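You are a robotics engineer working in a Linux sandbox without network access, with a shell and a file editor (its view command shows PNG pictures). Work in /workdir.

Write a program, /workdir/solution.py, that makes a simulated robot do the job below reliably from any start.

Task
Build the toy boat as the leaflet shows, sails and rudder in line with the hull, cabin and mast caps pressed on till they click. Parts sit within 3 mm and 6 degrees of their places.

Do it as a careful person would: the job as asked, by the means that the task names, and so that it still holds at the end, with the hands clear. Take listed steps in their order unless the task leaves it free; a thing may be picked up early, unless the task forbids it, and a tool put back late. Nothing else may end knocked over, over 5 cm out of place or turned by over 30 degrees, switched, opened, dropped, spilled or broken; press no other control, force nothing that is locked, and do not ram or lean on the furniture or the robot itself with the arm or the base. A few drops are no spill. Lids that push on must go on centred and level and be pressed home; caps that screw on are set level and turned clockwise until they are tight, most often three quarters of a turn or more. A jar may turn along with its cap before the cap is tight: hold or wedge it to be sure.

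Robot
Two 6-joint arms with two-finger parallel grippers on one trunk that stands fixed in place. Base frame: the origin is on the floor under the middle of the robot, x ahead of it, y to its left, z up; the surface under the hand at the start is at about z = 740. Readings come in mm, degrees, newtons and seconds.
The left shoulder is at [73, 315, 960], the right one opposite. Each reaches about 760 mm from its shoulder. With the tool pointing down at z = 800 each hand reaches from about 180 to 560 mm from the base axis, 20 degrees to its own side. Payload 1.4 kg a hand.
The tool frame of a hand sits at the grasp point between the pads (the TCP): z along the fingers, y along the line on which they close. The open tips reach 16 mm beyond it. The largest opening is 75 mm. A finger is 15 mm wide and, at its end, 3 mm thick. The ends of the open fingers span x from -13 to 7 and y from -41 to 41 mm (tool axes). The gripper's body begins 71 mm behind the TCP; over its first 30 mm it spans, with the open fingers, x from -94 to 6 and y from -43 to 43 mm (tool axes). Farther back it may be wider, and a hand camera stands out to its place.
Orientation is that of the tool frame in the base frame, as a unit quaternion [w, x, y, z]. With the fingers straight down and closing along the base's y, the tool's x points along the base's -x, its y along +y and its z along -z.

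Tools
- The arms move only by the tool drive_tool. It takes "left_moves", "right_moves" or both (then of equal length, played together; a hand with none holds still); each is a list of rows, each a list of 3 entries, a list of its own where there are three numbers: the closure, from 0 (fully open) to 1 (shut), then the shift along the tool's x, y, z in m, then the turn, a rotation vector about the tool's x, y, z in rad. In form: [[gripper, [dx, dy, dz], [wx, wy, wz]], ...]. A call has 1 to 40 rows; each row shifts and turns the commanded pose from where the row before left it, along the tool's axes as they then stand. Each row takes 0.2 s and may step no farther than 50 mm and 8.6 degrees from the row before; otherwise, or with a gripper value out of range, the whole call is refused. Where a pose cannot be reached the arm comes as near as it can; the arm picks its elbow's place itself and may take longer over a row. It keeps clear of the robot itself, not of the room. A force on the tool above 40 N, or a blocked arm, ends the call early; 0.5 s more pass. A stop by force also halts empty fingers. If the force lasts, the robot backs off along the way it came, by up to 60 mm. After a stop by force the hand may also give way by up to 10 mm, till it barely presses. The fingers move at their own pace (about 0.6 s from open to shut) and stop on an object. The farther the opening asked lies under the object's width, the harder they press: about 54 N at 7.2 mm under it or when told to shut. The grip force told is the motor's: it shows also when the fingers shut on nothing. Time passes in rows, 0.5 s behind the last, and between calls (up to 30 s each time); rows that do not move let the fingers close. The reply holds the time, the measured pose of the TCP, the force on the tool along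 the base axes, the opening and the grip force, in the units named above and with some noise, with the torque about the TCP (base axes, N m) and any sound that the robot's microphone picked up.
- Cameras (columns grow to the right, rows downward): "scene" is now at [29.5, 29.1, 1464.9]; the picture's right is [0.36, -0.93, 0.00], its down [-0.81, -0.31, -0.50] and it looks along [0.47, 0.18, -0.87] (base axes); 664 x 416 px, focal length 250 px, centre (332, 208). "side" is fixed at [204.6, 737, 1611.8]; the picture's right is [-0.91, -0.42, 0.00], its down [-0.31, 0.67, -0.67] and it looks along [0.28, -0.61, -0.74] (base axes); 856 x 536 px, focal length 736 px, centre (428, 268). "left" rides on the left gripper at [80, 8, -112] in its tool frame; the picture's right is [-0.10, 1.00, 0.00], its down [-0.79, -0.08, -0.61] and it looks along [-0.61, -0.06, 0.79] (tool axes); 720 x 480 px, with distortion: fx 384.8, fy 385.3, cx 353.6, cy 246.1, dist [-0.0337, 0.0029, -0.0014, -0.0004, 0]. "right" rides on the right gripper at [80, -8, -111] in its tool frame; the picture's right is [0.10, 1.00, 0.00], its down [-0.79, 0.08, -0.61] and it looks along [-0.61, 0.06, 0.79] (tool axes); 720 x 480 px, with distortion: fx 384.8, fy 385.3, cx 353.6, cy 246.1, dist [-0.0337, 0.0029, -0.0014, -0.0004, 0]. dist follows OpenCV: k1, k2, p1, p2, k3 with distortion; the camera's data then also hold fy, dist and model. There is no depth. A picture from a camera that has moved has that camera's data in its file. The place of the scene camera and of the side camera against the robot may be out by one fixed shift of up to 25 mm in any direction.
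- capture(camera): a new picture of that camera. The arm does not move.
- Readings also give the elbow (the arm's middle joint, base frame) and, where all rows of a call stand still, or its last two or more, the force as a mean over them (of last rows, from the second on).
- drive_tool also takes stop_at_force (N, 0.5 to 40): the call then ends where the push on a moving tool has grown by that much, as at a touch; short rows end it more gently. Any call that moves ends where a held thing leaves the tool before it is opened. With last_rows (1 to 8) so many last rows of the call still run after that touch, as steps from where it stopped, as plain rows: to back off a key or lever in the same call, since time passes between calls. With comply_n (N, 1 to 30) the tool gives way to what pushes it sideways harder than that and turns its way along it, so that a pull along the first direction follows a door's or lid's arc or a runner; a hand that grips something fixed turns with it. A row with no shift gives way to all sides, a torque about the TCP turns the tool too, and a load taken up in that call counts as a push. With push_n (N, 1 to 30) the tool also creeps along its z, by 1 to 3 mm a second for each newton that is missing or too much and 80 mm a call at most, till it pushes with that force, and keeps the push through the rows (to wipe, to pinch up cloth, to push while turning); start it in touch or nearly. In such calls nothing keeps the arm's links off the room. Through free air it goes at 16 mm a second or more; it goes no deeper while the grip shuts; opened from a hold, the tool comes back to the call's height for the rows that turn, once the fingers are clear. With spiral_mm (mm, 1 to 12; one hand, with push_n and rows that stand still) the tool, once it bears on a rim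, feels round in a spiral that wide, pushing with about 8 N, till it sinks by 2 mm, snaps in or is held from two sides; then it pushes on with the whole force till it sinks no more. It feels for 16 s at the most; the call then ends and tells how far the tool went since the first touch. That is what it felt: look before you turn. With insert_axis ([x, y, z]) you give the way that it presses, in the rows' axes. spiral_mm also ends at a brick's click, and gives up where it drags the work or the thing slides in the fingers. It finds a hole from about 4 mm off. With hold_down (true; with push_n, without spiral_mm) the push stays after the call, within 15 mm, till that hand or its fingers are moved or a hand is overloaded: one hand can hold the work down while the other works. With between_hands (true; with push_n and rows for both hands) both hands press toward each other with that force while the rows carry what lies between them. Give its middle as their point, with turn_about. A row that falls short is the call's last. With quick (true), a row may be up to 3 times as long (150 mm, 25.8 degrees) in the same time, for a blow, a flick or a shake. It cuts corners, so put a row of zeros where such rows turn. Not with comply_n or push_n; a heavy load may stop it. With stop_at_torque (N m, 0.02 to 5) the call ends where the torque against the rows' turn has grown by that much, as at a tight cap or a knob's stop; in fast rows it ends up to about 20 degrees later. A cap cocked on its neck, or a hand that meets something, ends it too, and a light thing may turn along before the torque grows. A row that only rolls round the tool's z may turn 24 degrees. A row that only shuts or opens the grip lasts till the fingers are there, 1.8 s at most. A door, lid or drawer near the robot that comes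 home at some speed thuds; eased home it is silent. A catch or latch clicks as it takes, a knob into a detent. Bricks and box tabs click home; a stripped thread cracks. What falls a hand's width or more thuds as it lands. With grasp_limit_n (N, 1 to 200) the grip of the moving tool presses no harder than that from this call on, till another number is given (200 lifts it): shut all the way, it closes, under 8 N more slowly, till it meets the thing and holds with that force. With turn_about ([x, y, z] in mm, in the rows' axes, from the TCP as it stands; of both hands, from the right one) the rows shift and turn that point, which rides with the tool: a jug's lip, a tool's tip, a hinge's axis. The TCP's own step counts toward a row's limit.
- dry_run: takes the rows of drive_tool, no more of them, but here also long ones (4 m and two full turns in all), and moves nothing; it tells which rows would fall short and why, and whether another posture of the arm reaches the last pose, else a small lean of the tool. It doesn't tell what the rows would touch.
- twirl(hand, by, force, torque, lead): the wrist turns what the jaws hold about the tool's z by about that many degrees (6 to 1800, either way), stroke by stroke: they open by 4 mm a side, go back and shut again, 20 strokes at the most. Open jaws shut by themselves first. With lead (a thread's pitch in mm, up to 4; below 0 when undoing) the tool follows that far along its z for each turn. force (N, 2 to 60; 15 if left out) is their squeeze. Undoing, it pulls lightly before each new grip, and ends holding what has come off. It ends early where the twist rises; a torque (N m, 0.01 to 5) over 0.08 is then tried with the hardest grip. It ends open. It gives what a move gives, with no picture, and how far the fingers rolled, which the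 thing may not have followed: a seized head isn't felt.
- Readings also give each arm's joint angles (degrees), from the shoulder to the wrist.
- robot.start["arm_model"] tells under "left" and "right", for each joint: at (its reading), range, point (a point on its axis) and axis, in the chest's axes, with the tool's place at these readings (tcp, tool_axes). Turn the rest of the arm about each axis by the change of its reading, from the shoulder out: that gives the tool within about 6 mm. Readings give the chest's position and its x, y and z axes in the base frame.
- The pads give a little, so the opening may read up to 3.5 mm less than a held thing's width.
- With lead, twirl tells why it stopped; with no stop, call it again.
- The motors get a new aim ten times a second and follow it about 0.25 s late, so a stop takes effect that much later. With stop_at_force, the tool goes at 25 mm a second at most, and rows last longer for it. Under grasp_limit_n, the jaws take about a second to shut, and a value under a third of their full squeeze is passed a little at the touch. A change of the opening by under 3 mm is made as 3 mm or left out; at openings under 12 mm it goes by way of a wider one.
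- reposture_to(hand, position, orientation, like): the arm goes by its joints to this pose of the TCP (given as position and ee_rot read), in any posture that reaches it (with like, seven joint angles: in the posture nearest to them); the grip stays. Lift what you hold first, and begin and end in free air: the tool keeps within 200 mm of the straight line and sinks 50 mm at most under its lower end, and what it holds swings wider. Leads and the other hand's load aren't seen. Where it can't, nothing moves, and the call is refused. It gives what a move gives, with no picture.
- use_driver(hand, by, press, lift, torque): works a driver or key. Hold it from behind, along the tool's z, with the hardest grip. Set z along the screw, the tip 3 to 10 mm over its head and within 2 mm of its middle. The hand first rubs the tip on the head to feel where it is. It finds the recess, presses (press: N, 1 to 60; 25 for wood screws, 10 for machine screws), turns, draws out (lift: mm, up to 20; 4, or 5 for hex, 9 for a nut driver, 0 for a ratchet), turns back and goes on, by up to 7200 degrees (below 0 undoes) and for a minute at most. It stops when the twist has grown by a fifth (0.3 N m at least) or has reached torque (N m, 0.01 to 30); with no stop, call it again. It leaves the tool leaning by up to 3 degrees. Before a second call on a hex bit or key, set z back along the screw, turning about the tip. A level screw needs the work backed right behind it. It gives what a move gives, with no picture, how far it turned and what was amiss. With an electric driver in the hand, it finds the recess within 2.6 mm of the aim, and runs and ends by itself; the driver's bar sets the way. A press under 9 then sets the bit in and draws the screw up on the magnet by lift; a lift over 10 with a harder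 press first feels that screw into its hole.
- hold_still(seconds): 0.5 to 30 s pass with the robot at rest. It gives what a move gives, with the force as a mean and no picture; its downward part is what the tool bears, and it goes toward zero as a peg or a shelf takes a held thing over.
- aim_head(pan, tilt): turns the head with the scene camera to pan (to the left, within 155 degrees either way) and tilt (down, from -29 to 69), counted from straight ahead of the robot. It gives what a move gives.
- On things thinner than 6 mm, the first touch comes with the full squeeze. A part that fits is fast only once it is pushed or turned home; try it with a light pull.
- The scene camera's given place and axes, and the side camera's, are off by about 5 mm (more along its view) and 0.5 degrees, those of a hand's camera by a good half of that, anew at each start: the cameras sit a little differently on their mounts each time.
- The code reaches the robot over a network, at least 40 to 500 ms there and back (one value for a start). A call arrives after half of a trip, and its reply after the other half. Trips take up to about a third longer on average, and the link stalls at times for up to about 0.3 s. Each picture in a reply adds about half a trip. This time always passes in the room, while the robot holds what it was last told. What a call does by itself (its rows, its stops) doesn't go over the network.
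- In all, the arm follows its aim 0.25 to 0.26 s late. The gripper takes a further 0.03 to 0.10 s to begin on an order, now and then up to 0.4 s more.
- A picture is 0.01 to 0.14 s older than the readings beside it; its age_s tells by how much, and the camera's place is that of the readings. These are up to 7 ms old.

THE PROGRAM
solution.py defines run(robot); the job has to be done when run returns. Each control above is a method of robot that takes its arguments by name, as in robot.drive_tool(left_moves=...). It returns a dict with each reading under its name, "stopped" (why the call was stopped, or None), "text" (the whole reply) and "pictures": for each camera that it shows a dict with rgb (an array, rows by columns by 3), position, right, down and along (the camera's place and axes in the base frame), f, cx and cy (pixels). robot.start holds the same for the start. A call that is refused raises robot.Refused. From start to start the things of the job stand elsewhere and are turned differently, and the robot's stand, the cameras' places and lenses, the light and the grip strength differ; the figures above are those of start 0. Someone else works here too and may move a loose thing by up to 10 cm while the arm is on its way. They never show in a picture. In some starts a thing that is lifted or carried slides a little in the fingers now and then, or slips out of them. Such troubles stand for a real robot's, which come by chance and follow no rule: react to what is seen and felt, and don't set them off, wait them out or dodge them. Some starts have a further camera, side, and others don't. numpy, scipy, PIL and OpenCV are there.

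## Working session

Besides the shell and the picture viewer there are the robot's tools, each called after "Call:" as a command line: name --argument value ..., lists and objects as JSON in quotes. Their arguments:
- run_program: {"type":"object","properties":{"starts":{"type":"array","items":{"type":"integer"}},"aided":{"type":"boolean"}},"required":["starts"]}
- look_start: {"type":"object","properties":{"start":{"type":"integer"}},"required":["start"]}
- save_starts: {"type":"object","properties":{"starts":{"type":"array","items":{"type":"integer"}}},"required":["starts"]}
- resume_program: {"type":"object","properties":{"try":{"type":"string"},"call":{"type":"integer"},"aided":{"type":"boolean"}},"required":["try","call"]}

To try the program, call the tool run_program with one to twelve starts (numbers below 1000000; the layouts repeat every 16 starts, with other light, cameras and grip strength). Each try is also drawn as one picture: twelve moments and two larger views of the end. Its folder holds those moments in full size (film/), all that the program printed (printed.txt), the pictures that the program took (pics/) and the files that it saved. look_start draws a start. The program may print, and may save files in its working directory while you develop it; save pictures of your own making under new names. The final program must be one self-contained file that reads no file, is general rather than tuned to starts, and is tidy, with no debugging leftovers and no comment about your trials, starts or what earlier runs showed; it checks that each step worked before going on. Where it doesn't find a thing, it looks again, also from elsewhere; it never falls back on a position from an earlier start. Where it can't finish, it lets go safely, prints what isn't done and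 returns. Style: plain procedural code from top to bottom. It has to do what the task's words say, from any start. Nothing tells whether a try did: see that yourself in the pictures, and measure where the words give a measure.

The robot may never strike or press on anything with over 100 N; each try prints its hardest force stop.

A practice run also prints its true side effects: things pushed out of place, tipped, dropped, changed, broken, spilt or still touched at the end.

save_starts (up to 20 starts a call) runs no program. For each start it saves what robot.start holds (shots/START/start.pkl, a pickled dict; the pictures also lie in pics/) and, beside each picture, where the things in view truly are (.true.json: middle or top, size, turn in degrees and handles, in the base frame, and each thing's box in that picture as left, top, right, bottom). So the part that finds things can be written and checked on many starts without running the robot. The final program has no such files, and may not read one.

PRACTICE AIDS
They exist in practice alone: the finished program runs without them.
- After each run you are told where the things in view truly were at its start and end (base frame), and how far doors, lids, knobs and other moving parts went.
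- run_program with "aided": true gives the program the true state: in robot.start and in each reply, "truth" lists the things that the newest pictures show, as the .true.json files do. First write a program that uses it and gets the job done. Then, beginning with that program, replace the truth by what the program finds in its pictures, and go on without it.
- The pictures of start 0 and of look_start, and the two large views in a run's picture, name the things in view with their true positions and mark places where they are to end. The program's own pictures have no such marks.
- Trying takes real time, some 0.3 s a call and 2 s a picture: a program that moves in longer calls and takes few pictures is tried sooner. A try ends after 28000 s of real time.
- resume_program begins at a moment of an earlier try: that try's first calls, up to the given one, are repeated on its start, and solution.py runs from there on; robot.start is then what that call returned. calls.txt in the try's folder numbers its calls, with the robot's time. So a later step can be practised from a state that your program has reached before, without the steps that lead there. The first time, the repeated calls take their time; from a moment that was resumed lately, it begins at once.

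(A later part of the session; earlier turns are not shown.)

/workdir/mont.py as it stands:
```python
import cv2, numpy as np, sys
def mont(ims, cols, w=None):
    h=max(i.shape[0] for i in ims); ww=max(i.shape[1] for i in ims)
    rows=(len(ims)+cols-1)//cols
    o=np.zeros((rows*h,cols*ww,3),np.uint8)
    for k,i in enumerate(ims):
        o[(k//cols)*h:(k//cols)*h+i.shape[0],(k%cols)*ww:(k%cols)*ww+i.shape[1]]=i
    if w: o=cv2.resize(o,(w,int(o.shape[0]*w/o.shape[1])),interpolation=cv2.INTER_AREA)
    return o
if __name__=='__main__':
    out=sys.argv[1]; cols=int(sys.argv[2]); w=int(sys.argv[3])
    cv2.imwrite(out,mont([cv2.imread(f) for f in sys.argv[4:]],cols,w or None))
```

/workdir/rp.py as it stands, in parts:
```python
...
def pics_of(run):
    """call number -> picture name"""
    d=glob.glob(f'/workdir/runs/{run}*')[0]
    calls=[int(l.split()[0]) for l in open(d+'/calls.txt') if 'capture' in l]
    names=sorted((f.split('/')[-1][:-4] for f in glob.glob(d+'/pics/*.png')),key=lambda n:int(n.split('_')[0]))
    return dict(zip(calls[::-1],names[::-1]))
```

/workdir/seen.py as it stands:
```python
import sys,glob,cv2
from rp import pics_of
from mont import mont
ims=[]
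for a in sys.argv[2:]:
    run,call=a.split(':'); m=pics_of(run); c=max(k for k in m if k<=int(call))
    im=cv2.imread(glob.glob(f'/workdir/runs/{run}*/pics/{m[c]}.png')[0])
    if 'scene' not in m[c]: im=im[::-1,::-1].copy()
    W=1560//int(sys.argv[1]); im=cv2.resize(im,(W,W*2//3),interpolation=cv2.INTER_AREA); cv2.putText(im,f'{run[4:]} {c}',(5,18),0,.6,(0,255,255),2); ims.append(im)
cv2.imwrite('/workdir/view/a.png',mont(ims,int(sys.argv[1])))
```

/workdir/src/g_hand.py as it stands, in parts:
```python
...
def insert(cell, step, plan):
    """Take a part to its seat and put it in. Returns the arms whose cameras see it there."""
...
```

```bash
cd /workdir && wc -l src/*.py && cat src/g_*.py
```

```text
   140 src/a_geom.py
    85 src/b_shapes.py
   325 src/c_fit.py
   153 src/d_arm.py
   210 src/e_plan.py
   433 src/f_look.py
   385 src/g_hand.py
   312 src/h_job.py
    36 src/x_drop.py
    18 src/x_hook.py
    75 src/x_log.py
     8 src/x_pics.py
    45 src/x_probe1.py
     5 src/x_probe2.py
    29 src/x_probe3.py
    27 src/x_probe4.py
    16 src/x_probe5.py
    38 src/x_run.py
    68 src/xlib.py
  2408 total
# ---------------------------------------------------------------- picking and placing

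NIP = pose((0, 0, -12))
AROUND = np.arange(-180, 180, 15)
PITCHES, STEEP_PITCHES = (-10, 0, 10, 20, 28, 36, 42, 47, 52, 60), np.array([10, 28, 42, 47, 52, 60, 75, 90, 110, 128, 135])
HOVER = 22.0


def hold(nip, width, headings=(0,), swings=AROUND, rolls=(0,), spare=9.0, give=4.5, squeeze=200, cost=0.0):
    """A way to hold a thing: the fingertips close on the point nip, on one of the headings in the thing's axes.

    The hand may come turned by one of the swings and rolls; the thing then turns to fit the fingers. They open by
    spare on either side, and have lost the thing if they shut to more than give under its width.
    """
    return Bag(nip=np.array(nip, float), width=width, headings=headings, skews=grid(swings, rolls), spare=spare,
               give=give, squeeze=squeeze, cost=cost)


def makeshifts(solid):
    """Ways to nip a solid anywhere along it and from any side, which are only good for moving it about."""
    half = np.ptp(solid.v, axis=0) / 2
    along = np.linspace(-1, 1, 7) * (half.max() - 4.5) if half.max() > 30 else [0]
    nips = solid.v.min(0) + half + np.outer(along, np.eye(3)[half.argmax()])
    return [hold(nip, width, (), spare=0, give=width - 2, squeeze=20) for nip in nips for width in (30, 50, WIDE)]


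def strain(arm, tools, lift, opening, bodies):
    """How awkward it is to take the tool straight down to each of these poses; infinite where it can't be done."""
    q = joints_for(arm, raised(tools.reshape(-1, 1, 4, 4), np.array([0, 0.4, 1]) * lift))
    room = leeway(q).min(1)
    cost = np.where(room > 0, 6 / (np.abs(room) + 3), np.inf)
    able = np.flatnonzero(room > 0)
    for k in np.array_split(able, 1 + len(able) // 60) if len(able) and bodies else ():
        gap = arm_gaps(arm, q[k].reshape(-1, 6), opening, bodies).reshape(len(k), 3, -1).min(1)
        cost[k] += np.where(gap.min(1) > 0.8, (15 / (gap[:, :-1] ** 2 + 1)).sum(1), np.inf)
    return cost.reshape(tools.shape[:-2])


def takes(cell, arm, thing, way):
    """The grips of a way to hold a thing; for each, the best pose to pick it with and what that costs."""
    if any(thing.parent is a.tool for a in cell.arms):
        grip = inv(thing.T)[None]
        return grip, world(thing) @ grip, np.array([0 if arm.held is thing and arm.way is way else np.inf])
    opening = min(way.width + 2 * way.spare, WIDE)
    if way in thing.makeshifts:
        options, nip = grid(AROUND, (0, 20, 40, 55)), apply(world(thing), way.nip)
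        tools = aimed(np.r_[nip[:2], max(nip[2], TABLE + 7)], options[:, 0], options[:, 1]) @ NIP
        grips = inv(world(thing)) @ tools
        cost = strain(arm, tools, thing.lift, opening, obstacles(cell)) + strain(arm, tools, 4, opening, [thing])
        cost += (options[:, 1] / 40) ** 2 + 15 * (1 - np.abs(grips[:, :3, 1]).max(1))
        cost += np.linalg.norm(way.nip - middle(thing)) / 30
        best = np.argsort(cost)[:3]
        return grips[best], tools[best], cost[best]
    options = grid(way.headings, PITCHES if upright(world(thing)) else np.r_[STEEP_PITCHES, -STEEP_PITCHES])
    grips = aimed(way.nip, options[:, 0], options[:, 1]) @ NIP
    skews = spun(way.skews[:, 0]) @ pose(way.nip, rot(way.skews[:, 1:] * (1, 0, 0))) @ pose(-way.nip)
    tools = world(thing) @ skews @ grips[:, None]
    cost = strain(arm, tools, thing.lift, opening, obstacles(cell))
    cost += (way.skews[:, 0] / 35) ** 2 * bool(thing.period) + (tools[..., 2, 1] / 0.15) ** 2
    foot = apply(inv(grips @ arm.mount), [(0, 0, -thing.lead - 4)])
    cost += way.cost + ((options[:, 1:] - 20) / 30) ** 2 + 2.5 * (np.abs(foot[..., 1]) > 0.6 * foot[..., 2])
    best = cost.argmin(1), np.arange(len(cost))
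    return grips, tools[best[::-1]], cost[best[::-1]]


def plan_move(cell, thing, seats, costs, lift, holds=None, in_turn=False, watched=0.0, steepest=180):
    """The best arm and grip to take a thing to one of the seats, each with its cost; None if there is none.

    With in_turn, each seat is reached by way of those before it. watched is the cost of having the two hands'
    cameras look at the seat along the same line, and steepest limits how far the fingers lean against the thing.
    An arm that has failed to take the thing is less welcome.
    """
    best, bodies = None, [b for b in obstacles(cell) if b not in family(cell, thing)]
    for arm, way in ((a, w) for a in cell.arms for w in holds or thing.holds):
        grips, tools, taking = takes(cell, arm, thing, way)
        able = np.flatnonzero(np.isfinite(taking) & (-grips[:, 2, 2] >= np.cos(np.radians(steepest))))
        if len(able) and len(seats):
            ends = seats @ grips[able, None]
            leaving = strain(arm, ends, lift, min(way.width + 12, WIDE), bodies)
            total = taking[able, None] + thing.balked.count(arm) + costs + (np.maximum.accumulate(leaving, 1) if in_turn else leaving)
            total += watched * (1 - (ends[..., :2, 1] @ unit((seats[0] - other(cell, arm).stand)[:2, 3])) ** 2)
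            i, j = np.unravel_index(total.argmin(), total.shape)
            if total[i, j] < (best.cost if best else np.inf):
                best = Bag(arm=arm, way=way, grip=grips[able[i]], tool=inv(world(thing)) @ tools[able[i]],
                           seat=seats[j], cost=total[i, j])
    return best


def plan_step(cell, step):
    """The best way to take a step's part to its seat, turned as little as may be."""
    turns, period = np.array(step.turns, float), step.part.period
    costs = (wrap(turns, period) / 25) ** 2 if period else 0 * turns
    return plan_move(cell, step.part, world(step.seat) @ spun(turns), costs, step.mouth + step.guide + HOVER - 6,
                     watched=4.0 if step.mast else 1.0, steepest=40 if step.part is cell.cabin else 180)


def grasp(cell, thing, plan):
    """Bring the fingers round a thing, by sight, and close them."""
    arm, way, base = plan.arm, plan.way, root_of(thing)
    thing.balked.append(arm)
    travel(cell, other(cell, arm), PARKED)
    arm.closure = 1 - min(way.width + 2 * way.spare, WIDE) / WIDE
    travel(cell, arm, joints_for(arm, raised(world(thing) @ plan.tool, thing.lift)))
    if thing.parent:
        stir(thing, 0.3, (0.5, 0.5, 4 * (thing.period == 360)))
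    elif thing is not cell.hull:  # an arm that reaches far out sags, so the table's level is less sure against it
        stir(thing, 5 * (1 - world(arm.tool)[2, 2] ** 2) * UP, 0)
    for mm in (4, 1):
        unsettle(cell, base, mm)
        lines = look(cell, [arm], [base])
        for part in [thing] + [mast for mast in cell.masts if mast.parent is base is cell.block]:
            if part.parent and mm > 1 and belied(lines, part) and (part is thing or support(lines, [part])[1] < 0.2):
                lose(part)
                raise Trouble(f"the {part.name} is not where it was")
        reach(cell, arm, raised(world(thing) @ plan.tool, 22))
    slide(cell, arm, raised(world(thing) @ plan.tool, 7))
    slide(cell, arm, world(thing) @ plan.tool, pace=4)
    note("at grip", thing.name, untwist(inv(world(thing) @ plan.tool) @ world(arm.tool)))
    if apart(world(arm.tool), world(thing) @ plan.tool) > 7:
        raise Trouble(f"the fingers are blocked at the {thing.name}")
    set_opening(cell, arm, 0, grasp_limit_n=way.squeeze)
    note("gripped", arm.opening, way.width)
    if not way.width - way.give + 0.5 < arm.opening < way.width + 2.5:
        set_opening(cell, arm, way.width + 2 * way.spare)
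        reach(cell, arm, raised(world(arm.tool), thing.lift), 5)
        if not thing.parent or thing.parent is cell.block:
            lose(thing)
        raise Trouble(f"the fingers missed the {thing.name}")
    nip = apply(inv(world(arm.tool)) @ world(thing), way.nip) * (1, 0, 1)
    thing.parent, thing.T = arm.tool, inv(plan.grip)
    thing.T[:3, 3] += nip - apply(thing.T, way.nip)
    loosen(thing, (1.5, 0.7, 1.5), (1.5 + 20 * abs(world(arm.tool)[2, 1]), 2, 3), inv(thing.T) @ inv(NIP))
    arm.held, arm.way, thing.balked = thing, way, []


def look_at_load(cell, arms, things=(), mm=3.0):
    """Look at what the first of the arms holds, which may have slid in its fingers, and at these further things."""
    thing = arms[0].held
    if arms[0].way in thing.makeshifts:
        return
    stir(thing, mm * np.array([1, 0.1, 1]), mm * np.array([0.2, 1.4, 0.2]))
    sink = np.r_[(world(thing) @ thing.pivot)[2, :3] * 6 * (mm > 1), 0, 0, 0]
    BELIEF.cover[np.ix_(thing.slots, thing.slots)] += np.outer(sink, sink)
    look(cell, arms, [thing, *things])
    note("in hand", thing, arms[0], mm)


def pick(cell, thing, plan):
    """Take a thing and lift it clear, unless the hand holds it already."""
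    arm = plan.arm
    if not arm.held:
        way_out = world(thing)[:3, 2] if thing.parent else UP
        grasp(cell, thing, plan)
        top = pose(thing.lift * way_out) @ world(arm.tool)
        slide(cell, arm, top, pace=8)
        reach(cell, arm, top, 5)
        if plan.way.squeeze < 200:
            set_opening(cell, arm, 0, grasp_limit_n=200)
    look_at_load(cell, [arm])


def let_go(cell, arm, parent, clear):
    """Open the fingers and draw the hand straight up. The thing that it held now sits on the parent."""
    thing, arm.held = arm.held, None
    thing.parent, thing.T = parent, (inv(world(parent)) if parent else pose()) @ world(thing)
    set_opening(cell, arm, arm.way.width + 12)
    reach(cell, arm, raised(world(arm.tool), clear), 5)


def check_reach(cell, thing, plan):
    """Without a plan, a thing that is not in a hand has to be looked at anew."""
    if not plan:
        if not any(arm.held is thing for arm in cell.arms):
            lose(thing)
        raise Trouble(f"the {thing.name} is out of reach")


def shift(cell, thing, plan):
    """Take a thing to another place on the table."""
    check_reach(cell, thing, plan)
    arm = plan.arm
    pick(cell, thing, plan)
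    travel(cell, arm, np.clip(joints_for(arm, raised(plan.seat, thing.lift) @ inv(thing.T)), LOW, HIGH))
    look_at_load(cell, [arm])
    reach(cell, arm, raised(plan.seat, 10) @ inv(thing.T))
    slide(cell, arm, raised(plan.seat, -5 * (plan.way in thing.holds)) @ inv(thing.T), pace=4, stop_at_force=25)
    note("down", world(thing)[:3, 3], tilt_of(world(thing)))
    let_go(cell, arm, None, 45)
    on_table(thing, pose(np.r_[thing.T[:2, 3], plan.seat[2, 3]], plan.seat[:3, :3]), 3, 3)
    look(cell, [arm], [thing])


def misfit(thing, seat):
    """How far a thing's leading end lies beside the axis of its seat, how high the thing is over it, and its turn."""
    T = inv(world(seat)) @ world(thing)
    return Bag(aside=apply(T, (0, 0, -thing.lead))[:2], height=T[2, 3], tilt=tilt_of(T),
               turn=wrap(yaw_of(T), thing.period) if thing.period else 0.0)


def over(thing, seat, height):
    """The pose of the tool at which the thing in its fingers is so high over a seat."""
    return raised(world(seat), height) @ inv(thing.T)


def entrance(step, seat):
    """A seat, shifted under the tip of its mast if it has one, for a mast leans a little in its socket."""
    tip = apply(inv(world(seat)) @ world(step.mast), (0, 0, 150)) if step.mast else np.zeros(3)
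    return frame(pose(tip * (1, 1, 0)), seat)


def watch(cell, arm, seat, step, line):
    """Bring the other arm to where it sees the mouth of a seat across a line. Returns the arms that look.

    A cap is watched from low down, for the fingers hide it from above.
    """
    helper, mouth = other(cell, arm), apply(world(seat), (0, 0, step.mouth - step.part.lead + 8))
    avoid = ghost(arm, over(step.part, seat, 0)) + ghost(arm, over(step.part, seat, step.clear))
    across, pitch = np.degrees(np.arctan2(line[1], line[0])), 65 if step.part in cell.caps else 35
    return [arm] + [helper] * go_look(cell, helper, mouth, across=across, pitch=pitch, avoid=avoid)


def swoop(cell, arm, origin, seat, start, end, pace, force):
    """Come straight down over a seat. With an origin, the hand first goes from there to the start.

    Returns the posture last aimed at, and whether the hand was held back.
    """
    heights = np.linspace(start, end, 2 + int((start - end) / pace))
    q = joints_for(arm, over(arm.held, seat, heights))
    if origin is not None:
        follow(cell, arm, np.linspace(origin, q[0], 4))
    stopped = follow(cell, arm, q, stop_at_force=force)["stopped"]
    height = misfit(arm.held, seat).height
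    return q[np.abs(heights - height).argmin() if stopped else -1], bool(stopped) or height > end + 3


def hook(cell, arm, seat, step):
    """Tip the cabin so that a corner dips in beside its ledge, draw that up against the ledge and lay the cabin flat.

    Its walls thus find their place by touch, which is finer than sight. Returns what swoop does.
    """
    # the corner's shift outward and its height over the ledge; the tilt across and along the hull, and the turn
    keys = np.array([(0, 0, 4, 0, 0, 0), (2.5, 2.5, 5, 7, 7, 0.5), (2.5, 2.5, -2.2, 7, 7, 0.5), (-6, -6, -2.2, 7, 7, 0.5),
                     (-6, -6, -2.7, 7, 0, 0.5), (-3, -6, -4.5, 0, 0, 0), (0, 0, -6, 0, 0, 0)])
    keys = np.vstack([np.linspace(a, b, 2 + int(np.abs(b - a).max() / 2))[1:] for a, b in zip(keys, keys[1:])])
    paths = np.array([world(seat) @ pose((22 * x, 17 * y, step.mouth) + keys[:, :3] * (x, y, 1), rot(keys[:, 3:] * (-y, x, -x * y)))
                      @ pose((-22 * x, -17 * y, 0)) @ inv(arm.held.T) for x in (1, -1) for y in (1, -1)])
    dipped = paths[:, 7]
    cost = np.minimum(strain(arm, dipped, 5, arm.opening, obstacles(cell, arm)), 50) + 30 * dipped[:, 2, 2]
    note("hook", cost)
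    q = np.vstack([arm.q, joints_for(arm, paths[cost.argmin()])])
    stopped = follow(cell, arm, q, stop_at_force=32)["stopped"]
    return arm.q if stopped else q[-1], misfit(arm.held, seat).height > 3


def lower(cell, arm, seat, step):
    """Take the part in a hand down into its seat by sight. Returns the arms that look on.

    Each correction is followed by a run-up, so that the joints' friction acts alike. A hand that bears on the rim
    is bent aside, so it is corrected from where it was aimed rather than from where it is.
    """
    thing, base, target = step.part, root_of(seat), step.mast or seat
    arms = watch(cell, arm, seat, step, (world(seat) - world(arm.eye))[:2, 3])
    unsettle(cell, base, 3)
    if step.mast:
        stir(step.mast, 0.1, (1.5, 1.5, 0))
    look_at_load(cell, arms, [base])
    aim, stuck, misses, waited = arm.q, False, 0, 0
    for force in np.linspace(12, 24, 30):
        off = misfit(thing, entrance(step, seat))
        variances, lines = np.linalg.eigh(spread(thing, target)[:2, :2])
        line, sight = world(thing)[:2, :2] @ lines[:, 1], unit((world(seat) - world(arms[-1].eye))[:2, 3])
        if step.mouth - 2.5 < off.height < step.mouth + 8 + step.guide and not stuck and variances[1] > 0.5 and abs(line @ sight) > 0.7:
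            arms = watch(cell, arm, seat, step, line)
            look(cell, arms, [thing, base])
        if not stuck:
            at_rest = entrance(step, seat)
        elif step.mast or np.linalg.norm(off.aside) < step.play:
            misses += 1
        mouth = frame(pose(rot(137.5 * misses * UP)[0] * 0.2 * (misses % 7)), at_rest)
        off, was_stuck = misfit(thing, entrance(step, seat) if stuck else mouth), stuck
        note("off", off.aside, off.height - step.mouth, off.tilt, off.turn, stuck, doubt(thing, target)[:3])
        if off.tilt > 12 and not stuck:
            raise Trouble(f"the {thing.name} has swung in the fingers")
        error = max(np.linalg.norm(off.aside), off.tilt / 2.5, abs(off.turn) / 2.5)
        doubtful = np.linalg.norm(off.aside) > 2 or stuck and step.click
        entered = off.height < step.mouth - (min(6, 0.6 * step.mouth) if doubtful else 2.5)
        if entered and np.linalg.norm(off.aside) > 7:
            raise Trouble(f"the {thing.name} has come down beside its seat")
        if entered and off.height < (0.56 * step.mouth if step.click else 2.5):
            return arms
        if entered:
            aim, stuck = swoop(cell, arm, arm.q, seat, off.height + 6 * stuck, max(off.height - 45, -2), 3.5, force)
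        elif not stuck and off.height < step.mouth + 8 and error < step.play * min(1 + waited / 6, 1.85):
            aim, stuck = (hook(cell, arm, seat, step) if thing is cell.cabin else
                          swoop(cell, arm, None, mouth, off.height, step.mouth - 5.5, 1.5, force))
            waited = 0
        else:
            hover = step.mouth + 4 + step.guide * (stuck or error > 2 or off.height > step.mouth + 20)
            origin = aim + (arm.q - aim) * (0 if stuck else 0.7 if error < 1.5 else 1)
            aim, stuck = swoop(cell, arm, origin, mouth, hover + 10, hover, 2.0, force)
            waited += 1
        stuck = stuck and misfit(thing, seat).height < step.mouth + step.guide + 2
        if step.mast:
            stir(step.mast, 0.1, np.array([1, 1, 0]) * (1.5 if stuck or was_stuck else 0.35))
        unsettle(cell, base, 1.5 if thing is cell.cabin and not waited else 0.4)
        look_at_load(cell, arms, [base], 1.0 if stuck else 0.3)
    step.jammed = True
    raise Trouble(f"the {thing.name} does not go in")


def press_home(cell, arm, step):
    """Press the part in a hand onto its seat; one that clicks, harder and harder till it does. Then ease off.

    Each joint is aimed ahead by what it will give way, and the hand is steered back over the seat with each stroke.
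    """
    thing, tool, first = arm.held, world(arm.tool), arm.q
    start, aim, give = world(thing)[:3, 3], first, softness(arm, world(thing)[:3, 3])

    def stroke(goal):
        reply = follow(cell, arm, np.vstack([np.linspace(aim, goal, 2 + int(np.abs(goal - aim).max() / 3)), goal]))
        note("pressed", goal - first, world(thing)[:3, 3] - start, rotvec(inv(tool) @ world(arm.tool)), misfit(thing, step.seat).height, arm.force, reply["stopped"])
        return goal, reply["stopped"]

    for _ in range(35):
        swerve = joints_for(arm, pose(np.r_[0.3 * arm.force[:2], world(thing)[2, 3] - start[2]]) @ tool) - arm.q
        aim, stopped = stroke(np.clip(aim + 2.5 * give + 0.7 * swerve, LOW - 4, HIGH + 4))
        height = misfit(thing, step.seat).height
        astray = height < -22 or arm.force[2] > 7 and height > step.mouth / 2
        if stopped or astray or (thing.fast or arm.force[2] > 34 if step.click else arm.force[2] > 8):
            break
    for _ in range(8):
        if arm.force[2] > 3:
            aim, _ = stroke(aim + (first - aim) * min(0.4, 8 / arm.force[2]))
    if astray and not thing.fast:
        raise Trouble(f"the {thing.name} is not in line with its seat")


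def insert(cell, step, plan):
    """Take a part to its seat and put it in. Returns the arms whose cameras see it there."""
    check_reach(cell, step.part, plan)
    arm, thing, base = plan.arm, step.part, root_of(step.seat)
    note("plan", thing.name, plan.arm.name, plan.cost, rotvec(plan.grip @ pose(R=DOWN)), yaw_of(plan.seat), plan.way.nip)
    seat = frame(inv(world(base)) @ plan.seat, base)
    pick(cell, thing, plan)
    fresh = plan_step(cell, step)
    if fresh:
        seat.T = inv(world(base)) @ fresh.seat
    elif apart(inv(thing.T @ pose(plan.way.nip)), pose(-plan.way.nip) @ plan.grip) > 14:
        raise Trouble(f"the {thing.name} has slid in the fingers")
    travel(cell, other(cell, arm), PARKED)
    travel(cell, arm, np.clip(joints_for(arm, over(thing, seat, step.mouth + step.guide + HOVER)), LOW, HIGH))
    thing.fast = False
    arms = lower(cell, arm, seat, step)
    if step.click and not thing.fast:
        press_home(cell, arm, step)
    let_go(cell, arm, base, step.clear)
    return arms


def adjust(cell, step, off):
    """Take hold of a part in its seat once more, turn it in line with the hull and press it down."""
    thing, base = step.part, root_of(step.seat)
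    turns = np.linspace(off.turn, 0, 2 + int(abs(off.turn) / 15)) if thing.period == 360 else np.array([off.turn])
    seats = world(thing) @ spun(turns - off.turn)
    plan = plan_move(cell, thing, seats, np.abs(turns) / 2, step.clear, in_turn=True)
    check_reach(cell, thing, plan)
    arm, goal = plan.arm, frame(inv(world(base)) @ plan.seat, base)
    note("adjust", thing.name, arm.name, plan.cost, off.turn, yaw_of(inv(world(step.seat)) @ plan.seat))
    grasp(cell, thing, plan)
    thing.fast, as_gripped = False, thing.T
    for _ in range(4 * (thing.period == 360)):
        unsettle(cell, base, 1)
        look_at_load(cell, [arm], [base], 1.0)
        if abs(yaw_of(inv(as_gripped) @ thing.T)) > 11:  # more than it can have rolled: a sail seen edge-on misleads
            thing.T = as_gripped
        turn, axis = misfit(thing, goal).turn, pose(world(thing)[:3, 3])
        note("turn", turn)
        if abs(turn) < 1.2:
            break
        arc = axis @ spun(np.linspace(0, -turn, 3 + int(abs(turn) / 3))) @ inv(axis)
        follow(cell, arm, joints_for(arm, arc @ world(arm.tool)))
    if off.height > 1.5 or step.click:
        press_home(cell, arm, step)
    let_go(cell, arm, base, step.clear)
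    return [arm]
```

```bash
cd /workdir && python seen.py 4 062_start616:314 062_start616:320 062_start616:324 062_start616:328 062_start616:332 062_start616:338 062_start616:344 062_start616:348 062_start616:352 062_start616:356 062_start616:362 062_start616:368 062_start616:372 062_start616:376 062_start616:380 062_start616:386; cat rp.py | head -40
```

```text
from dev import *
from PIL import Image
def pic(run,name):
    f=glob.glob(f'/workdir/runs/{run}*/pics/{name}.json')[0]; d=json.load(open(f)); d['rgb']=np.array(Image.open(f[:-5]+'.png').convert('RGB')); return d
def feed(cell,run,names):
    views=[]
    for n in names:
        arm=cell.arms['right' in n]; p=pic(run,n); before=arm.reading
        cell.robot=Bag(capture=lambda camera:{'pictures':{camera:p}})
        v=snap(cell,arm); shake(arm,apart(before,arm.reading)); views.append(v)
    return views
def opening(arm,o):
    arm.opening=o
    for f,s in zip(arm.fingers,(1,-1)): f.T=pose((0,s*o/2,0))


def pics_of(run):
    """call number -> picture name"""
    d=glob.glob(f'/workdir/runs/{run}*')[0]
    calls=[int(l.split()[0]) for l in open(d+'/calls.txt') if 'capture' in l]
    names=sorted((f.split('/')[-1][:-4] for f in glob.glob(d+'/pics/*.png')),key=lambda n:int(n.split('_')[0]))
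    return dict(zip(calls[::-1],names[::-1]))
```

View /workdir/view/a.png

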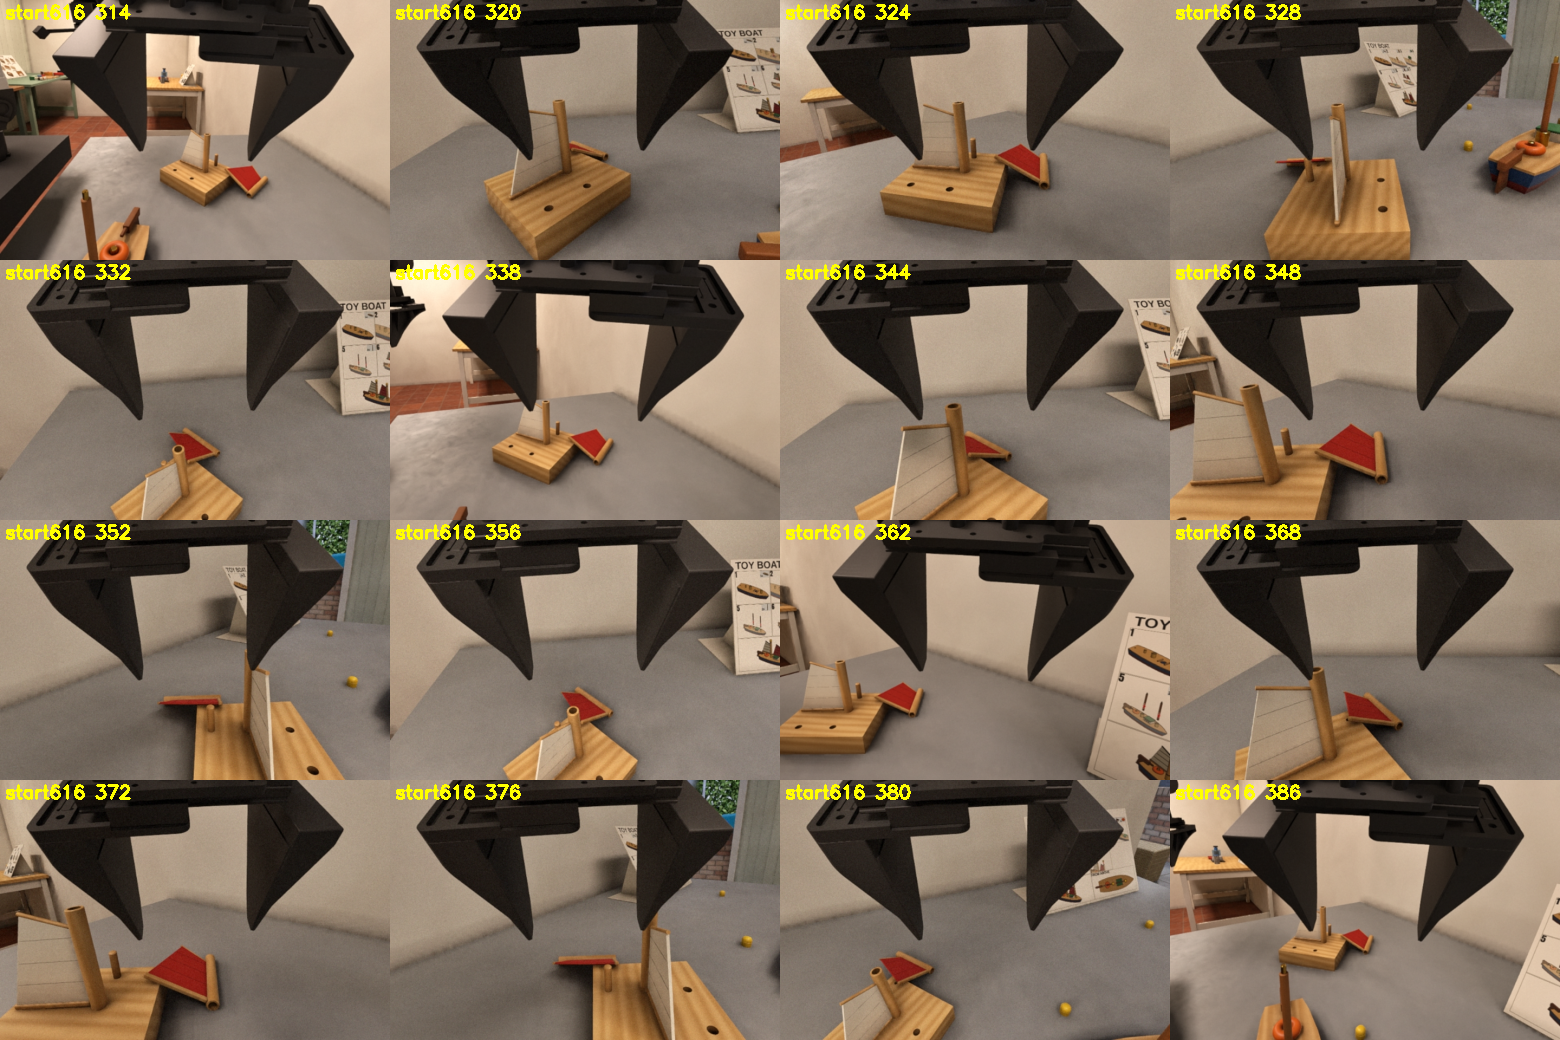

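```bash
cd /workdir && cat src/h_*.py
```

```text
# ---------------------------------------------------------------- the job


def make_cell(robot):
    """The robot and the things of the job, none of them found yet."""
    cell = Bag(robot=robot, arms=[make_arm(robot, "left", 1), make_arm(robot, "right", -1)], things=[], moved=0.0, interim=False)
    cell.room = frame(pose(), None, ROOM, "room")
    cell.head = Bag(balance=130.0, eye=loosen(frame(pose(), loosen(frame(pose()), 12, 0)), 3, 0.4))
    cell.eyes = [loosen(frame(pose()), 0, 0) for _ in range(3)]

    def thing(name, shape, period, holds, rests=((0, 0, 0),), home=None, lift=50, lead=0):
        t = frame(pose() if home is None else home, None if home is None else cell.block, shape, name)
        t.known, t.fast, t.period, t.holds, t.home, t.lift, t.lead = False, False, period, holds, home, lift, lead
        t.rests, t.makeshifts, t.balked = [resting(t, turn) for turn in rests], makeshifts(shape[0]), []
        cell.things.append(loosen(t, (0.5, 0.5, 0.3), (0.7, 0.7, 4 * bool(period))))
        return t

    standing, lying, overturned = (0, 0, 0), (0, 90, 0), (0, 180, 0)
    cell.hull = thing("hull", HULL, 360, [hold((AFT_X, 0, 53), 20, AROUND, [0])])
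    cell.block = thing("rigging block", BLOCK, 360, [])
    cell.ballast = thing("ballast", BALLAST, 0, [hold((0, 0, 27.5), 23.6)], (standing, lying))
    by_walls = [hold((0, 0, 11), 43, (0, 180), (-12, 0, 12), spare=14),
                hold((0, 0, 11), 51.4, (90, 270), (-12, 0, 12), spare=12, cost=0.5)]
    cell.cabin = thing("cabin", CABIN, 180, by_walls, (standing, lying, (90, 0, 0), overturned))
    cell.ring = thing("life ring", RING, 0, [hold((0, 0, 8.8), 41.6)], (standing, lying))
    cell.caps = [thing("mast cap", CAP, 0, [hold((0, 0, 12.5), 18), hold((0, 0, 8), 18, cost=9)], (standing, lying, overturned)) for _ in range(2)]
    by_shaft = [hold((0, 0, 105), 9.7), hold((-3.2, 0, 105), 9.7, (0, 180), [0], cost=3)]
    cell.masts = [thing("mast", MAST, 0, by_shaft, [lying], placed(x, -47.5, 12)) for x in (15, -45)]
    by_tube = [hold((0, 0, 94), 16.2, np.add.outer((0, 180), span(28, 14)).ravel(), [0], spare=7),
               hold((0, 0, 103.5), 16.2, (90, 270), [0], spare=5, cost=9)]
    cell.sails = [thing(paint + " sail", sail_shape(paint), 360, by_tube, [(90, -2.9, 2.9), (-90, -2.9, -2.9)],
                        twist((19.7, y, BLOCK_TOP, 0, -1.3, 0)), lift=55) for paint, y in (("red", 52.6), ("white", 2.7))]
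    by_head = [hold((-5, 0, 9.5), 11.2, (0, 180), span(12, 12), spare=10),
               hold((-5, 0, 9.5), 11.2, (0, 180), (-24, 24), spare=24, cost=8),
               hold((-30, 0, 12.5), 11.8, [180], span(21, 7), (-23, -18, -12, -6, 6, 12, 18, 23), spare=19, squeeze=25, cost=3)]
    by_ends = [hold((-5, 2.2 * sign, 10.3), 68, (90, -90), [0], cost=14) for sign in (1, -1)]
    cell.rudder = thing("rudder", RUDDER, 360, by_head + by_ends, [(90, 0, 0), (-90, 0, 0)],
                        placed(64.3, 52.6, BLOCK_TOP, 180), lead=20)
    return cell


def make_step(part, seat, mouth, turns=AROUND, mast=None, guide=0, play=0.7, click=False, clear=50):
    """A part with its seat, the height over the seat at which it enters, and the turns with which it may be put in."""
    return Bag(part=part, seat=seat, mouth=mouth, turns=turns, mast=mast, guide=guide, play=play, click=click, clear=clear,
               jammed=False)


def leaflet(cell):
    """The steps, in the leaflet's order."""

    def at(x, z):
        return frame(placed(x, 0, z), cell.hull)

    rigs = list(zip((FORE_X, AFT_X), cell.masts, cell.sails, cell.caps))
    steps = [make_step(cell.ballast, at(WELL_X, DECK - 18), 18),
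             make_step(cell.cabin, at(WELL_X, DECK), 5.5, (0, 180), play=1.2, click=True),
             make_step(cell.rudder, at(RUDDER_X, DECK), 20, span(24, 12)), make_step(cell.ring, at(BOLLARD_X, DECK), 18)]
    steps += [make_step(mast, at(x, DECK), 26, clear=65) for x, mast, _, _ in rigs]
    steps += [make_step(sail, at(x, SOCKET_TOP), 115, span(90, 15), mast, guide=9) for x, mast, sail, _ in rigs]
    return steps + [make_step(cap, at(x, DECK + 140.4), 9.6, mast=mast, click=True) for x, mast, _, cap in rigs]


def in_rack(cell, part):
    """The step that would put a part back on the rigging block."""
    return make_step(part, frame(part.home, cell.block), part.lift - 20, span(12, 12) if part.period else AROUND, clear=65)


def berths(cell, shunned):
    """Poses on the table for both arms to work on the hull, with their costs: where it is, and the best for each heading.

    They have to be well clear of the shunned parts.
    """
    options = np.vstack([np.r_[cell.hull.T[:2, 3], yaw_of(cell.hull.T)],
                         grid(range(310, 500, 20), range(-80, 200, 20), range(-180, 180, 15))])
    T = pose(np.c_[options[:, :2], np.full(len(options), TABLE)], rot(options[:, 2:] * UP))
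    points = apply(T, [(x, 0, 0) for x in (FORE_X, AFT_X, BOLLARD_X)])
    to_left, to_right = (np.linalg.norm(points - arm.stand[:3, 3] * (1, 1, 0) - TABLE * UP, axis=-1) for arm in cell.arms)
    cost = ((np.maximum(to_left[:, :2] - 400, 0) / 45) ** 2 + (np.maximum(330 - to_left[:, :2], 0) / 40) ** 2).sum(1)
    cost += ((np.maximum(to_right - 470, 0) / 80) ** 2).sum(1)
    cost += (wrap(options[:, 2] + 70) / 60) ** 2 + np.r_[0, 1.5 + (wrap(options[1:, 2] - options[0, 2]) / 130) ** 2]
    rim = apply(T, np.vstack([HULL[0].v[:16], grid(range(-180, 130, 20), (-35, 0, 35), [DECK])]) - (0, 0, 30))
    loose = [t for t in cell.things if t.parent is None and t not in (cell.hull, cell.block)]
    gap = gaps(rim, 0, [cell.block] + loose)
    cost += np.where((rim[..., 0].min(1) > 225) & (gap[:, 0] > 45), 0, np.inf) + (gap[:, 0] < 54)
    cost += (2.5 * (gap[:, 1:-1] < 30) + np.where(gap[:, 1:-1] < 54, [np.inf if t in shunned else 0.7 for t in loose], 0)).sum(1)
    order = np.r_[0, 1 + np.argsort(cost[1:].reshape(-1, 24), 0)[:25].T.ravel() * 24 + np.repeat(np.arange(24), 25)]
    T, cost, rudder = T[order], cost[order], np.full(len(order), 60.0 * (not cell.rudder.fast))
    for arm, way in ((a, w) for a in cell.arms for w in cell.rudder.holds if rudder.any()):
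        grips, _, taking = takes(cell, arm, cell.rudder, way)
        for grip, price in zip(grips[np.isfinite(taking)], taking[np.isfinite(taking)]):
            walls = [cell.room] * (cell.rudder.parent is None)
            rudder = np.minimum(rudder, price + strain(arm, T @ placed(RUDDER_X, 0, DECK) @ grip, 45, way.width, walls))
    best = np.r_[0, 1 + (cost + rudder)[1:].reshape(24, 25).argmin(1) + 25 * np.arange(24)]
    return T[best], (cost + rudder)[best]


def free_spots(cell, thing, keep_off):
    """For each arm, the handiest few spots on the table that are clear of all things and of these further bodies."""
    spots, radius = grid(range(290, 520, 35), range(-520, 520, 35), [TABLE]), size_of(thing)
    bodies = [b for b in obstacles(cell) if b is not thing] + list(keep_off)
    gap = gaps(spots[:, None] + np.clip(radius, 25, 70) * grid([-1, 0, 1], [-1, 0, 1], [0]) + 15 * UP, 0, bodies)[:, :-1].min(1)
    for arm in cell.arms:
        cost = np.abs(np.linalg.norm(spots[:, :2] - arm.stand[:2, 3], axis=1) - 330) / 60
        cost += np.linalg.norm(spots[:, :2] - world(thing)[:2, 3], axis=1) / 150
        yield from [(spots[i], cost[i]) for i in np.argsort(cost) if gap[i] > 50][:4]


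def prospect(cell, part, T):
    """What it would cost to take a part to its seat if it lay at this pose: at once, by its rack, or with the hull moved."""
    was = part.parent, part.T
    part.parent, part.T = None, T
    options = [takes(cell, arm, part, way) for arm in cell.arms for way in part.holds]
    cost = 45 + min((taking + 60 * np.maximum(grips[:, 2, 2] + 0.65, 0)).min() for grips, _, taking in options)
    if cost < 80:
        plan = plan_step(cell, next(step for step in cell.steps if step.part is part))
        racking = not plan and part.home is not None and plan_step(cell, in_rack(cell, part))
        cost = plan.cost if plan else 20 + racking.cost if racking else cost
    part.parent, part.T = was
    return cost


def plan_aside(cell, part, keep_off):
    """The best way to stand a part on a free spot; else to lay it there so that it can be taken well; else just to
    get it there as it is, or as near to that as the hand that holds it can."""
    spots = [(placed(*spot, yaw), cost) for spot, cost in free_spots(cell, part, keep_off) for yaw in AROUND[::2]]
    options = [(rest, part.holds, np.inf) for rest in part.rests + [resting(part, (0, 0, 0))] * bool(part.parent)]
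    options.append((resting(part, rotvec(world(part))), part.makeshifts, 200))
    for arm, lean in ((a, degrees) for a in cell.arms if a.held is part for degrees in (0, 8, -8, 20, -20)):
        options.append((resting(part, rotvec(world(arm.tool) @ pose(R=rot((0, lean, 0))) @ part.T)), [arm.way], 200))
    for rest, holds, dearest in sorted(options, key=lambda option: part.home is None and not upright(option[0])):
        seats, costs = np.array([T @ rest for T, _ in spots]), np.array([cost for _, cost in spots])
        plan = plan_move(cell, part, seats, costs, part.lift, holds)
        if plan and not upright(rest):
            costs += [min(prospect(cell, part, T), dearest) for T in seats]
            plan = plan_move(cell, part, seats, costs, part.lift, holds)
        if plan:
            return plan
    return None


def put_aside(cell, part, keep_off=()):
    """Put a part back on the rigging block or else on the table. Returns whether there is a way to."""
    plan = part.home is not None and plan_step(cell, in_rack(cell, part))
    if plan:
        insert(cell, in_rack(cell, part), plan)
    elif plan := plan_aside(cell, part, keep_off):
        shift(cell, part, plan)
    return bool(plan)


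def find_lost(cell, things):
    for thing in things:
        if not thing.known:
            search(cell, thing)


def moor(cell, shunned=()):
    """Bring the hull, in one move or more, to where both arms can work on it, and move parts that lie there."""
    loose = [step.part for step in cell.steps if step.part.parent is not cell.block]
    find_lost(cell, [cell.block, cell.hull] + loose)
    cell.interim = cell.rudder.parent is None
    for _ in range(3):
        if not any(arm.held for arm in cell.arms):
            T, cost = berths(cell, shunned)
            plan = plan_move(cell, cell.hull, T[1:], cost[1:], cell.hull.lift)
            stay = cost[0] <= cost[1:].min() + cell.moved or plan is None or cost[0] < plan.cost
            cell.berth = frame(T[0] if stay else plan.seat, None, HULL)
            note("berth", cell.berth.T[:2, 3], yaw_of(cell.berth.T), cost[0], cost[1:].min(), plan and plan.cost, stay)
            if stay:
                return
        for part in sorted(loose, key=lambda t: t.parent is None):
            in_way = gaps(apply(world(part), skin(part.shape, 10))[None], 0, [cell.berth])[0, 0] < 28
            if root_of(part) is not cell.hull and (part.parent or in_way):
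                check_reach(cell, part, put_aside(cell, part, [cell.berth]))
        shift(cell, cell.hull, plan_move(cell, cell.hull, cell.berth.T[None], 0, cell.hull.lift))
        cell.moved = 2.0


def sits(cell, step, arms=()):
    """Whether a part is seen in its seat: by these arms from where they are, or else from other sides."""
    part, base = step.part, step.mast or step.seat.parent
    T = inv(world(base)) @ world(step.seat)
    if step.mast:
        T = placed(0, 0, T[2, 3], yaw_of(T))
        stir(step.mast, 0.1, (1.2, 1.2, 0))
    unsettle(cell, root_of(base), 2 if step.click else 0.6)
    poses = [T @ spun(yaw) for yaw in (range(0, 360, 4) if part.period == 360 else [0])]
    if arms and seen_on(cell, arms, part, base, poses):
        return True
    poses += [raised(T, share * step.mouth) for share in (0.5, 1) if step.click]
    top = apply(world(step.seat), (0, 0, max(s.v[:, 2].max() for s in part.shape) - 5))
    for arm in look_round(cell, top, across=yaw_of(world(step.seat)) if part.period == 360 else None):
        unsettle(cell, root_of(base), 3)
        if seen_on(cell, [arm], part, base, poses):
            return True
    return False


def find_part(cell, step):
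    """Find a part that was lost: in its seat or its rack if it was last over one of them, or else on the table."""
    part = step.part
    if np.linalg.norm((world(step.seat) - part.T)[:2, 3]) < 25 and sits(cell, step):
        return
    if part.home is not None and np.linalg.norm((world(cell.block) @ part.home - part.T)[:2, 3]) < 25:
        if seen_in_rack(cell, part) if part in cell.masts else sits(cell, in_rack(cell, part)):
            return
    search(cell, part)


def fit_part(cell, step):
    """Do one step of the leaflet, or what is left of it, and see that the part sits as it should."""
    part, arms = step.part, ()
    find_lost(cell, [cell.hull, cell.block])
    for any_step in cell.steps:
        if not any_step.part.known:
            find_part(cell, any_step)
    if cell.hull.parent or apart(cell.hull.T, cell.berth.T) > 25 and not any(arm.held for arm in cell.arms):
        moor(cell)
    for arm in cell.arms:
        if arm.held and (arm.held is not part or step.jammed):
            put_aside(cell, arm.held)
    step.jammed = False
    if root_of(part) is not cell.hull:
        plan, cornered = plan_step(cell, step), False
        if not plan and part.parent is not cell.block:
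            cornered = not put_aside(cell, part)
            plan = plan_step(cell, step)
        if not plan or cell.interim:
            moor(cell, [part] * cornered)
            plan = plan_step(cell, step)
        arms = insert(cell, step, plan)
    for tried in range(5):
        if not sits(cell, step, arms):
            lose(part)
            raise Trouble(f"the {part.name} is not in its seat")
        off = misfit(part, step.seat)
        note("result", part.name, off.aside, off.height, off.tilt, off.turn, part.fast)
        down = off.height < 2.2 if part.fast or not step.click else tried and off.height < 0.7
        if down and (abs(off.turn) < 2.5 or part.period != 360):
            part.fast = True
            return
        arms = adjust(cell, step, off)
    raise Trouble(f"the {part.name} does not sit right")


def review(cell):
    """Look the whole boat over, and do again what has come undone."""
    find_lost(cell, [cell.hull])
    spot = world(cell.hull)[:3, 3] + 100 * UP
    arms = [arm for arm in cell.arms if go_look(cell, arm, spot, distances=(330, 400, 470), heading=bearing(arm, spot))]
    unsettle(cell, cell.hull, 5)
    lines = look(cell, arms, [cell.hull])
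    for step in cell.steps:
        part = step.part
        note("review", part.name, "%d/%.2f" % support(lines, [part]), "%d/%.2f" % support(lines, [part], 12), misfit(part, step.seat).turn)
        carries = len(family(cell, part)) > 1  # a mast is hidden by its sail, which vouches for it
        seen = sits(cell, step, arms) if part.period == 360 else carries or not belied(lines, part)
        if not (part.fast and seen and abs(misfit(part, step.seat).turn) < 3):
            persist(cell, fit_part, step)


def persist(cell, task, *details, tries=12):
    """Try a task till it works, backing off after each trouble."""
    for tried in range(tries):
        try:
            if tried:
                back_off(cell)
            return task(cell, *details)
        except (Trouble, cell.robot.Refused) as trouble:
            note("TROUBLE", str(trouble), cell)
            reason = str(trouble)
    raise Trouble(reason)


def empty_hands(cell):
    """Set down what a hand still holds: in a proper place, or else on what lies below it."""
    for arm in cell.arms:
        try:
            if arm.held:
                back_off(cell)
                check_reach(cell, arm.held, put_aside(cell, arm.held))
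        except Trouble:
            if arm.held:
                slide(cell, arm, raised(world(arm.tool), TABLE - world(arm.tool)[2, 3]), pace=5, stop_at_force=14)
                let_go(cell, arm, None, 60)


def park(cell):
    for arm in cell.arms:
        travel(cell, arm, PARKED)


def run(robot):
    cell = make_cell(robot)
    cell.steps = leaflet(cell)
    tasks = [("finding the parts", survey), ("setting the hull ready", moor)]
    tasks += [(f"fitting the {step.part.name}", fit_part, step) for step in cell.steps]
    tasks += [("looking the boat over", review), ("drawing the hands back", park)]
    for done, (_, *task) in enumerate(tasks):
        try:
            persist(cell, *task)
        except Trouble as trouble:
            print(f"Stopped: {trouble}. Not done: {', '.join(name for name, *_ in tasks[done:])}.")
            break
    else:
        print("The boat is built.")
        return
    for task in (empty_hands, park):
        try:
            persist(cell, task, tries=2)
        except Trouble as trouble:
            print(f"Also: {trouble}.")
```

```bash
cd /workdir && awk '$2>=320 && $2<=400' runs/062_start616/calls.txt | awk '{printf "%s:%s:%s ", $1,$2,$4} END{print ""}' | fold -w 200; python - <<'E'
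import sys; sys.path.insert(0,'/workdir')
from rp import pics_of
m=pics_of('062_start616')
ks=sorted(m)
print([(k,m[k]) for k in ks if 270<k<316])
print([(k,m[k].split('_')[1][0]) for k in ks if k>400])
E
```

```text
255:320.7:dry_run 256:326.9:drive_tool 257:327.0:dry_run 258:331.6:drive_tool 259:331.6:capture 260:332.8:drive_tool 261:332.9:capture 262:333.7:drive_tool 263:334.7:drive_tool 264:335.7:drive_tool 26
5:337.6:drive_tool 266:337.7:capture 267:337.9:dry_run 268:341.0:drive_tool 269:341.4:dry_run 270:341.5:dry_run 271:347.6:drive_tool 272:347.7:capture 273:347.8:capture 274:349.5:drive_tool 275:351.4:
drive_tool 276:351.6:capture 277:351.7:capture 278:354.4:drive_tool 279:354.5:capture 280:354.6:capture 281:356.4:drive_tool 282:358.3:drive_tool 283:358.4:capture 284:358.5:capture 285:360.5:drive_to
ol 286:361.9:drive_tool 287:362.7:drive_tool 288:362.7:capture 289:362.8:capture 290:363.8:dry_run 291:369.9:drive_tool 292:370.1:dry_run 293:374.0:drive_tool 294:374.1:capture 295:375.2:drive_tool 29
6:375.3:capture 297:376.2:drive_tool 298:377.0:drive_tool 299:378.0:drive_tool 300:378.9:drive_tool 301:381.0:drive_tool 302:381.1:capture 303:381.4:dry_run 304:384.4:drive_tool 305:384.5:dry_run 306:
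384.6:dry_run 307:387.6:drive_tool 308:387.6:capture 309:390.3:dry_run 310:393.4:drive_tool 311:393.6:dry_run 312:393.7:dry_run 313:399.4:drive_tool 314:399.5:capture 
[(272, '307_left'), (273, '308_right'), (276, '311_left'), (277, '312_right'), (279, '314_left'), (280, '315_right'), (283, '319_left'), (284, '320_right'), (288, '324_left'), (289, '325_right'), (294, '330_left'), (296, '333_left'), (302, '339_left'), (308, '345_left'), (314, '352_right')]
[(404, 'r'), (408, 'r'), (414, 'l'), (420, 'r'), (426, 'l'), (432, 'r'), (438, 'l'), (444, 'r'), (450, 'l'), (454, 'l'), (456, 'l'), (460, 'l'), (466, 'r'), (468, 'r'), (472, 'r'), (478, 'l'), (482, 'l'), (486, 'l'), (490, 'l'), (496, 'r'), (502, 'l'), (506, 'l'), (510, 'l'), (514, 'l'), (520, 'r'), (526, 'l'), (532, 'l'), (538, 'r'), (542, 'r'), (548, 'l'), (554, 'r'), (560, 'l'), (566, 'r'), (572, 'l'), (578, 'r'), (584, 'l'), (588, 'l'), (590, 'l'), (594, 'l'), (600, 'r'), (602, 'r'), (606, 'r'), (612, 'l'), (616, 'l'), (620, 'l'), (624, 'l'), (630, 'r'), (636, 'l'), (640, 'l'), (644, 'l'), (648, 'l'), (654, 'r'), (660, 'l'), (666, 'l'), (672, 'r'), (676, 'r'), (682, 'l'), (688, 'r'), (694, 'l'), (700, 'r'), (706, 'l'), (712, 'r'), (718, 'l'), (722, 'l'), (724, 'l'), (728, 'l'), (734, 'r'), (736, 'r'), (740, 'r'), (746, 'l'), (750, 'l'), (754, 'l'), (758, 'l'), (764, 'r'), (770, 'l'), (774, 'l'), (778, 'l'), (782, 'l'), (788, 'r'), (794, 'l'), (800, 'l'), (806, 'r'), (810, 'r'), (816, 'l'), (822, 'r'), (828, 'l'), (834, 'r'), (840, 'l'), (846, 'r'), (852, 'l'), (856, 'l'), (858, 'l'), (862, 'l'), (868, 'r'), (870, 'r'), (874, 'r'), (880, 'l'), (884, 'l'), (888, 'l'), (892, 'l'), (898, 'r'), (904, 'l'), (908, 'l'), (912, 'l'), (916, 'l'), (922, 'r'), (928, 'l'), (934, 'l'), (940, 'r'), (944, 'r'), (950, 'l'), (956, 'r'),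 (962, 'l'), (968, 'r'), (974, 'l'), (980, 'r'), (986, 'l'), (990, 'l'), (992, 'l'), (996, 'l'), (1002, 'r'), (1004, 'r'), (1008, 'r'), (1014, 'l'), (1018, 'l'), (1022, 'l'), (1026, 'l'), (1032, 'r'), (1038, 'l'), (1042, 'l'), (1046, 'l'), (1050, 'l'), (1056, 'r'), (1062, 'l'), (1068, 'l'), (1074, 'r'), (1078, 'r'), (1084, 'l'), (1090, 'r'), (1096, 'l'), (1102, 'r'), (1108, 'l'), (1114, 'r'), (1120, 'l'), (1124, 'l'), (1126, 'l'), (1130, 'l'), (1136, 'r'), (1138, 'r'), (1142, 'r'), (1148, 'l'), (1152, 'l'), (1156, 'l'), (1160, 'l'), (1166, 'r'), (1172, 'l'), (1176, 'l'), (1180, 'l'), (1184, 'l'), (1190, 'r'), (1196, 'l'), (1200, 'l'), (1204, 'l'), (1208, 'l'), (1214, 'r'), (1220, 'l'), (1226, 'l'), (1232, 'r'), (1236, 'r'), (1242, 'l'), (1248, 'r'), (1254, 'l'), (1260, 'r'), (1266, 'l'), (1272, 'r'), (1278, 'l'), (1282, 'l'), (1284, 'l'), (1288, 'l'), (1294, 'r'), (1296, 'r'), (1300, 'r'), (1306, 'l'), (1310, 'l'), (1314, 'l'), (1318, 'l'), (1324, 'r'), (1330, 'l'), (1334, 'l'), (1338, 'l'), (1342, 'l'), (1348, 'r'), (1354, 'l'), (1360, 'l'), (1366, 'r'), (1370, 'r'), (1376, 'l'), (1382, 'r'), (1388, 'l'), (1394, 'r'), (1400, 'l'), (1406, 'r'), (1412, 'l'), (1416, 'l'), (1418, 'l'), (1422, 'l'), (1428, 'r'), (1430, 'r'), (1434, 'r'), (1440, 'l'), (1444, 'l'), (1448, 'l'), (1451, 'l'), (1453, 'l')]
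```

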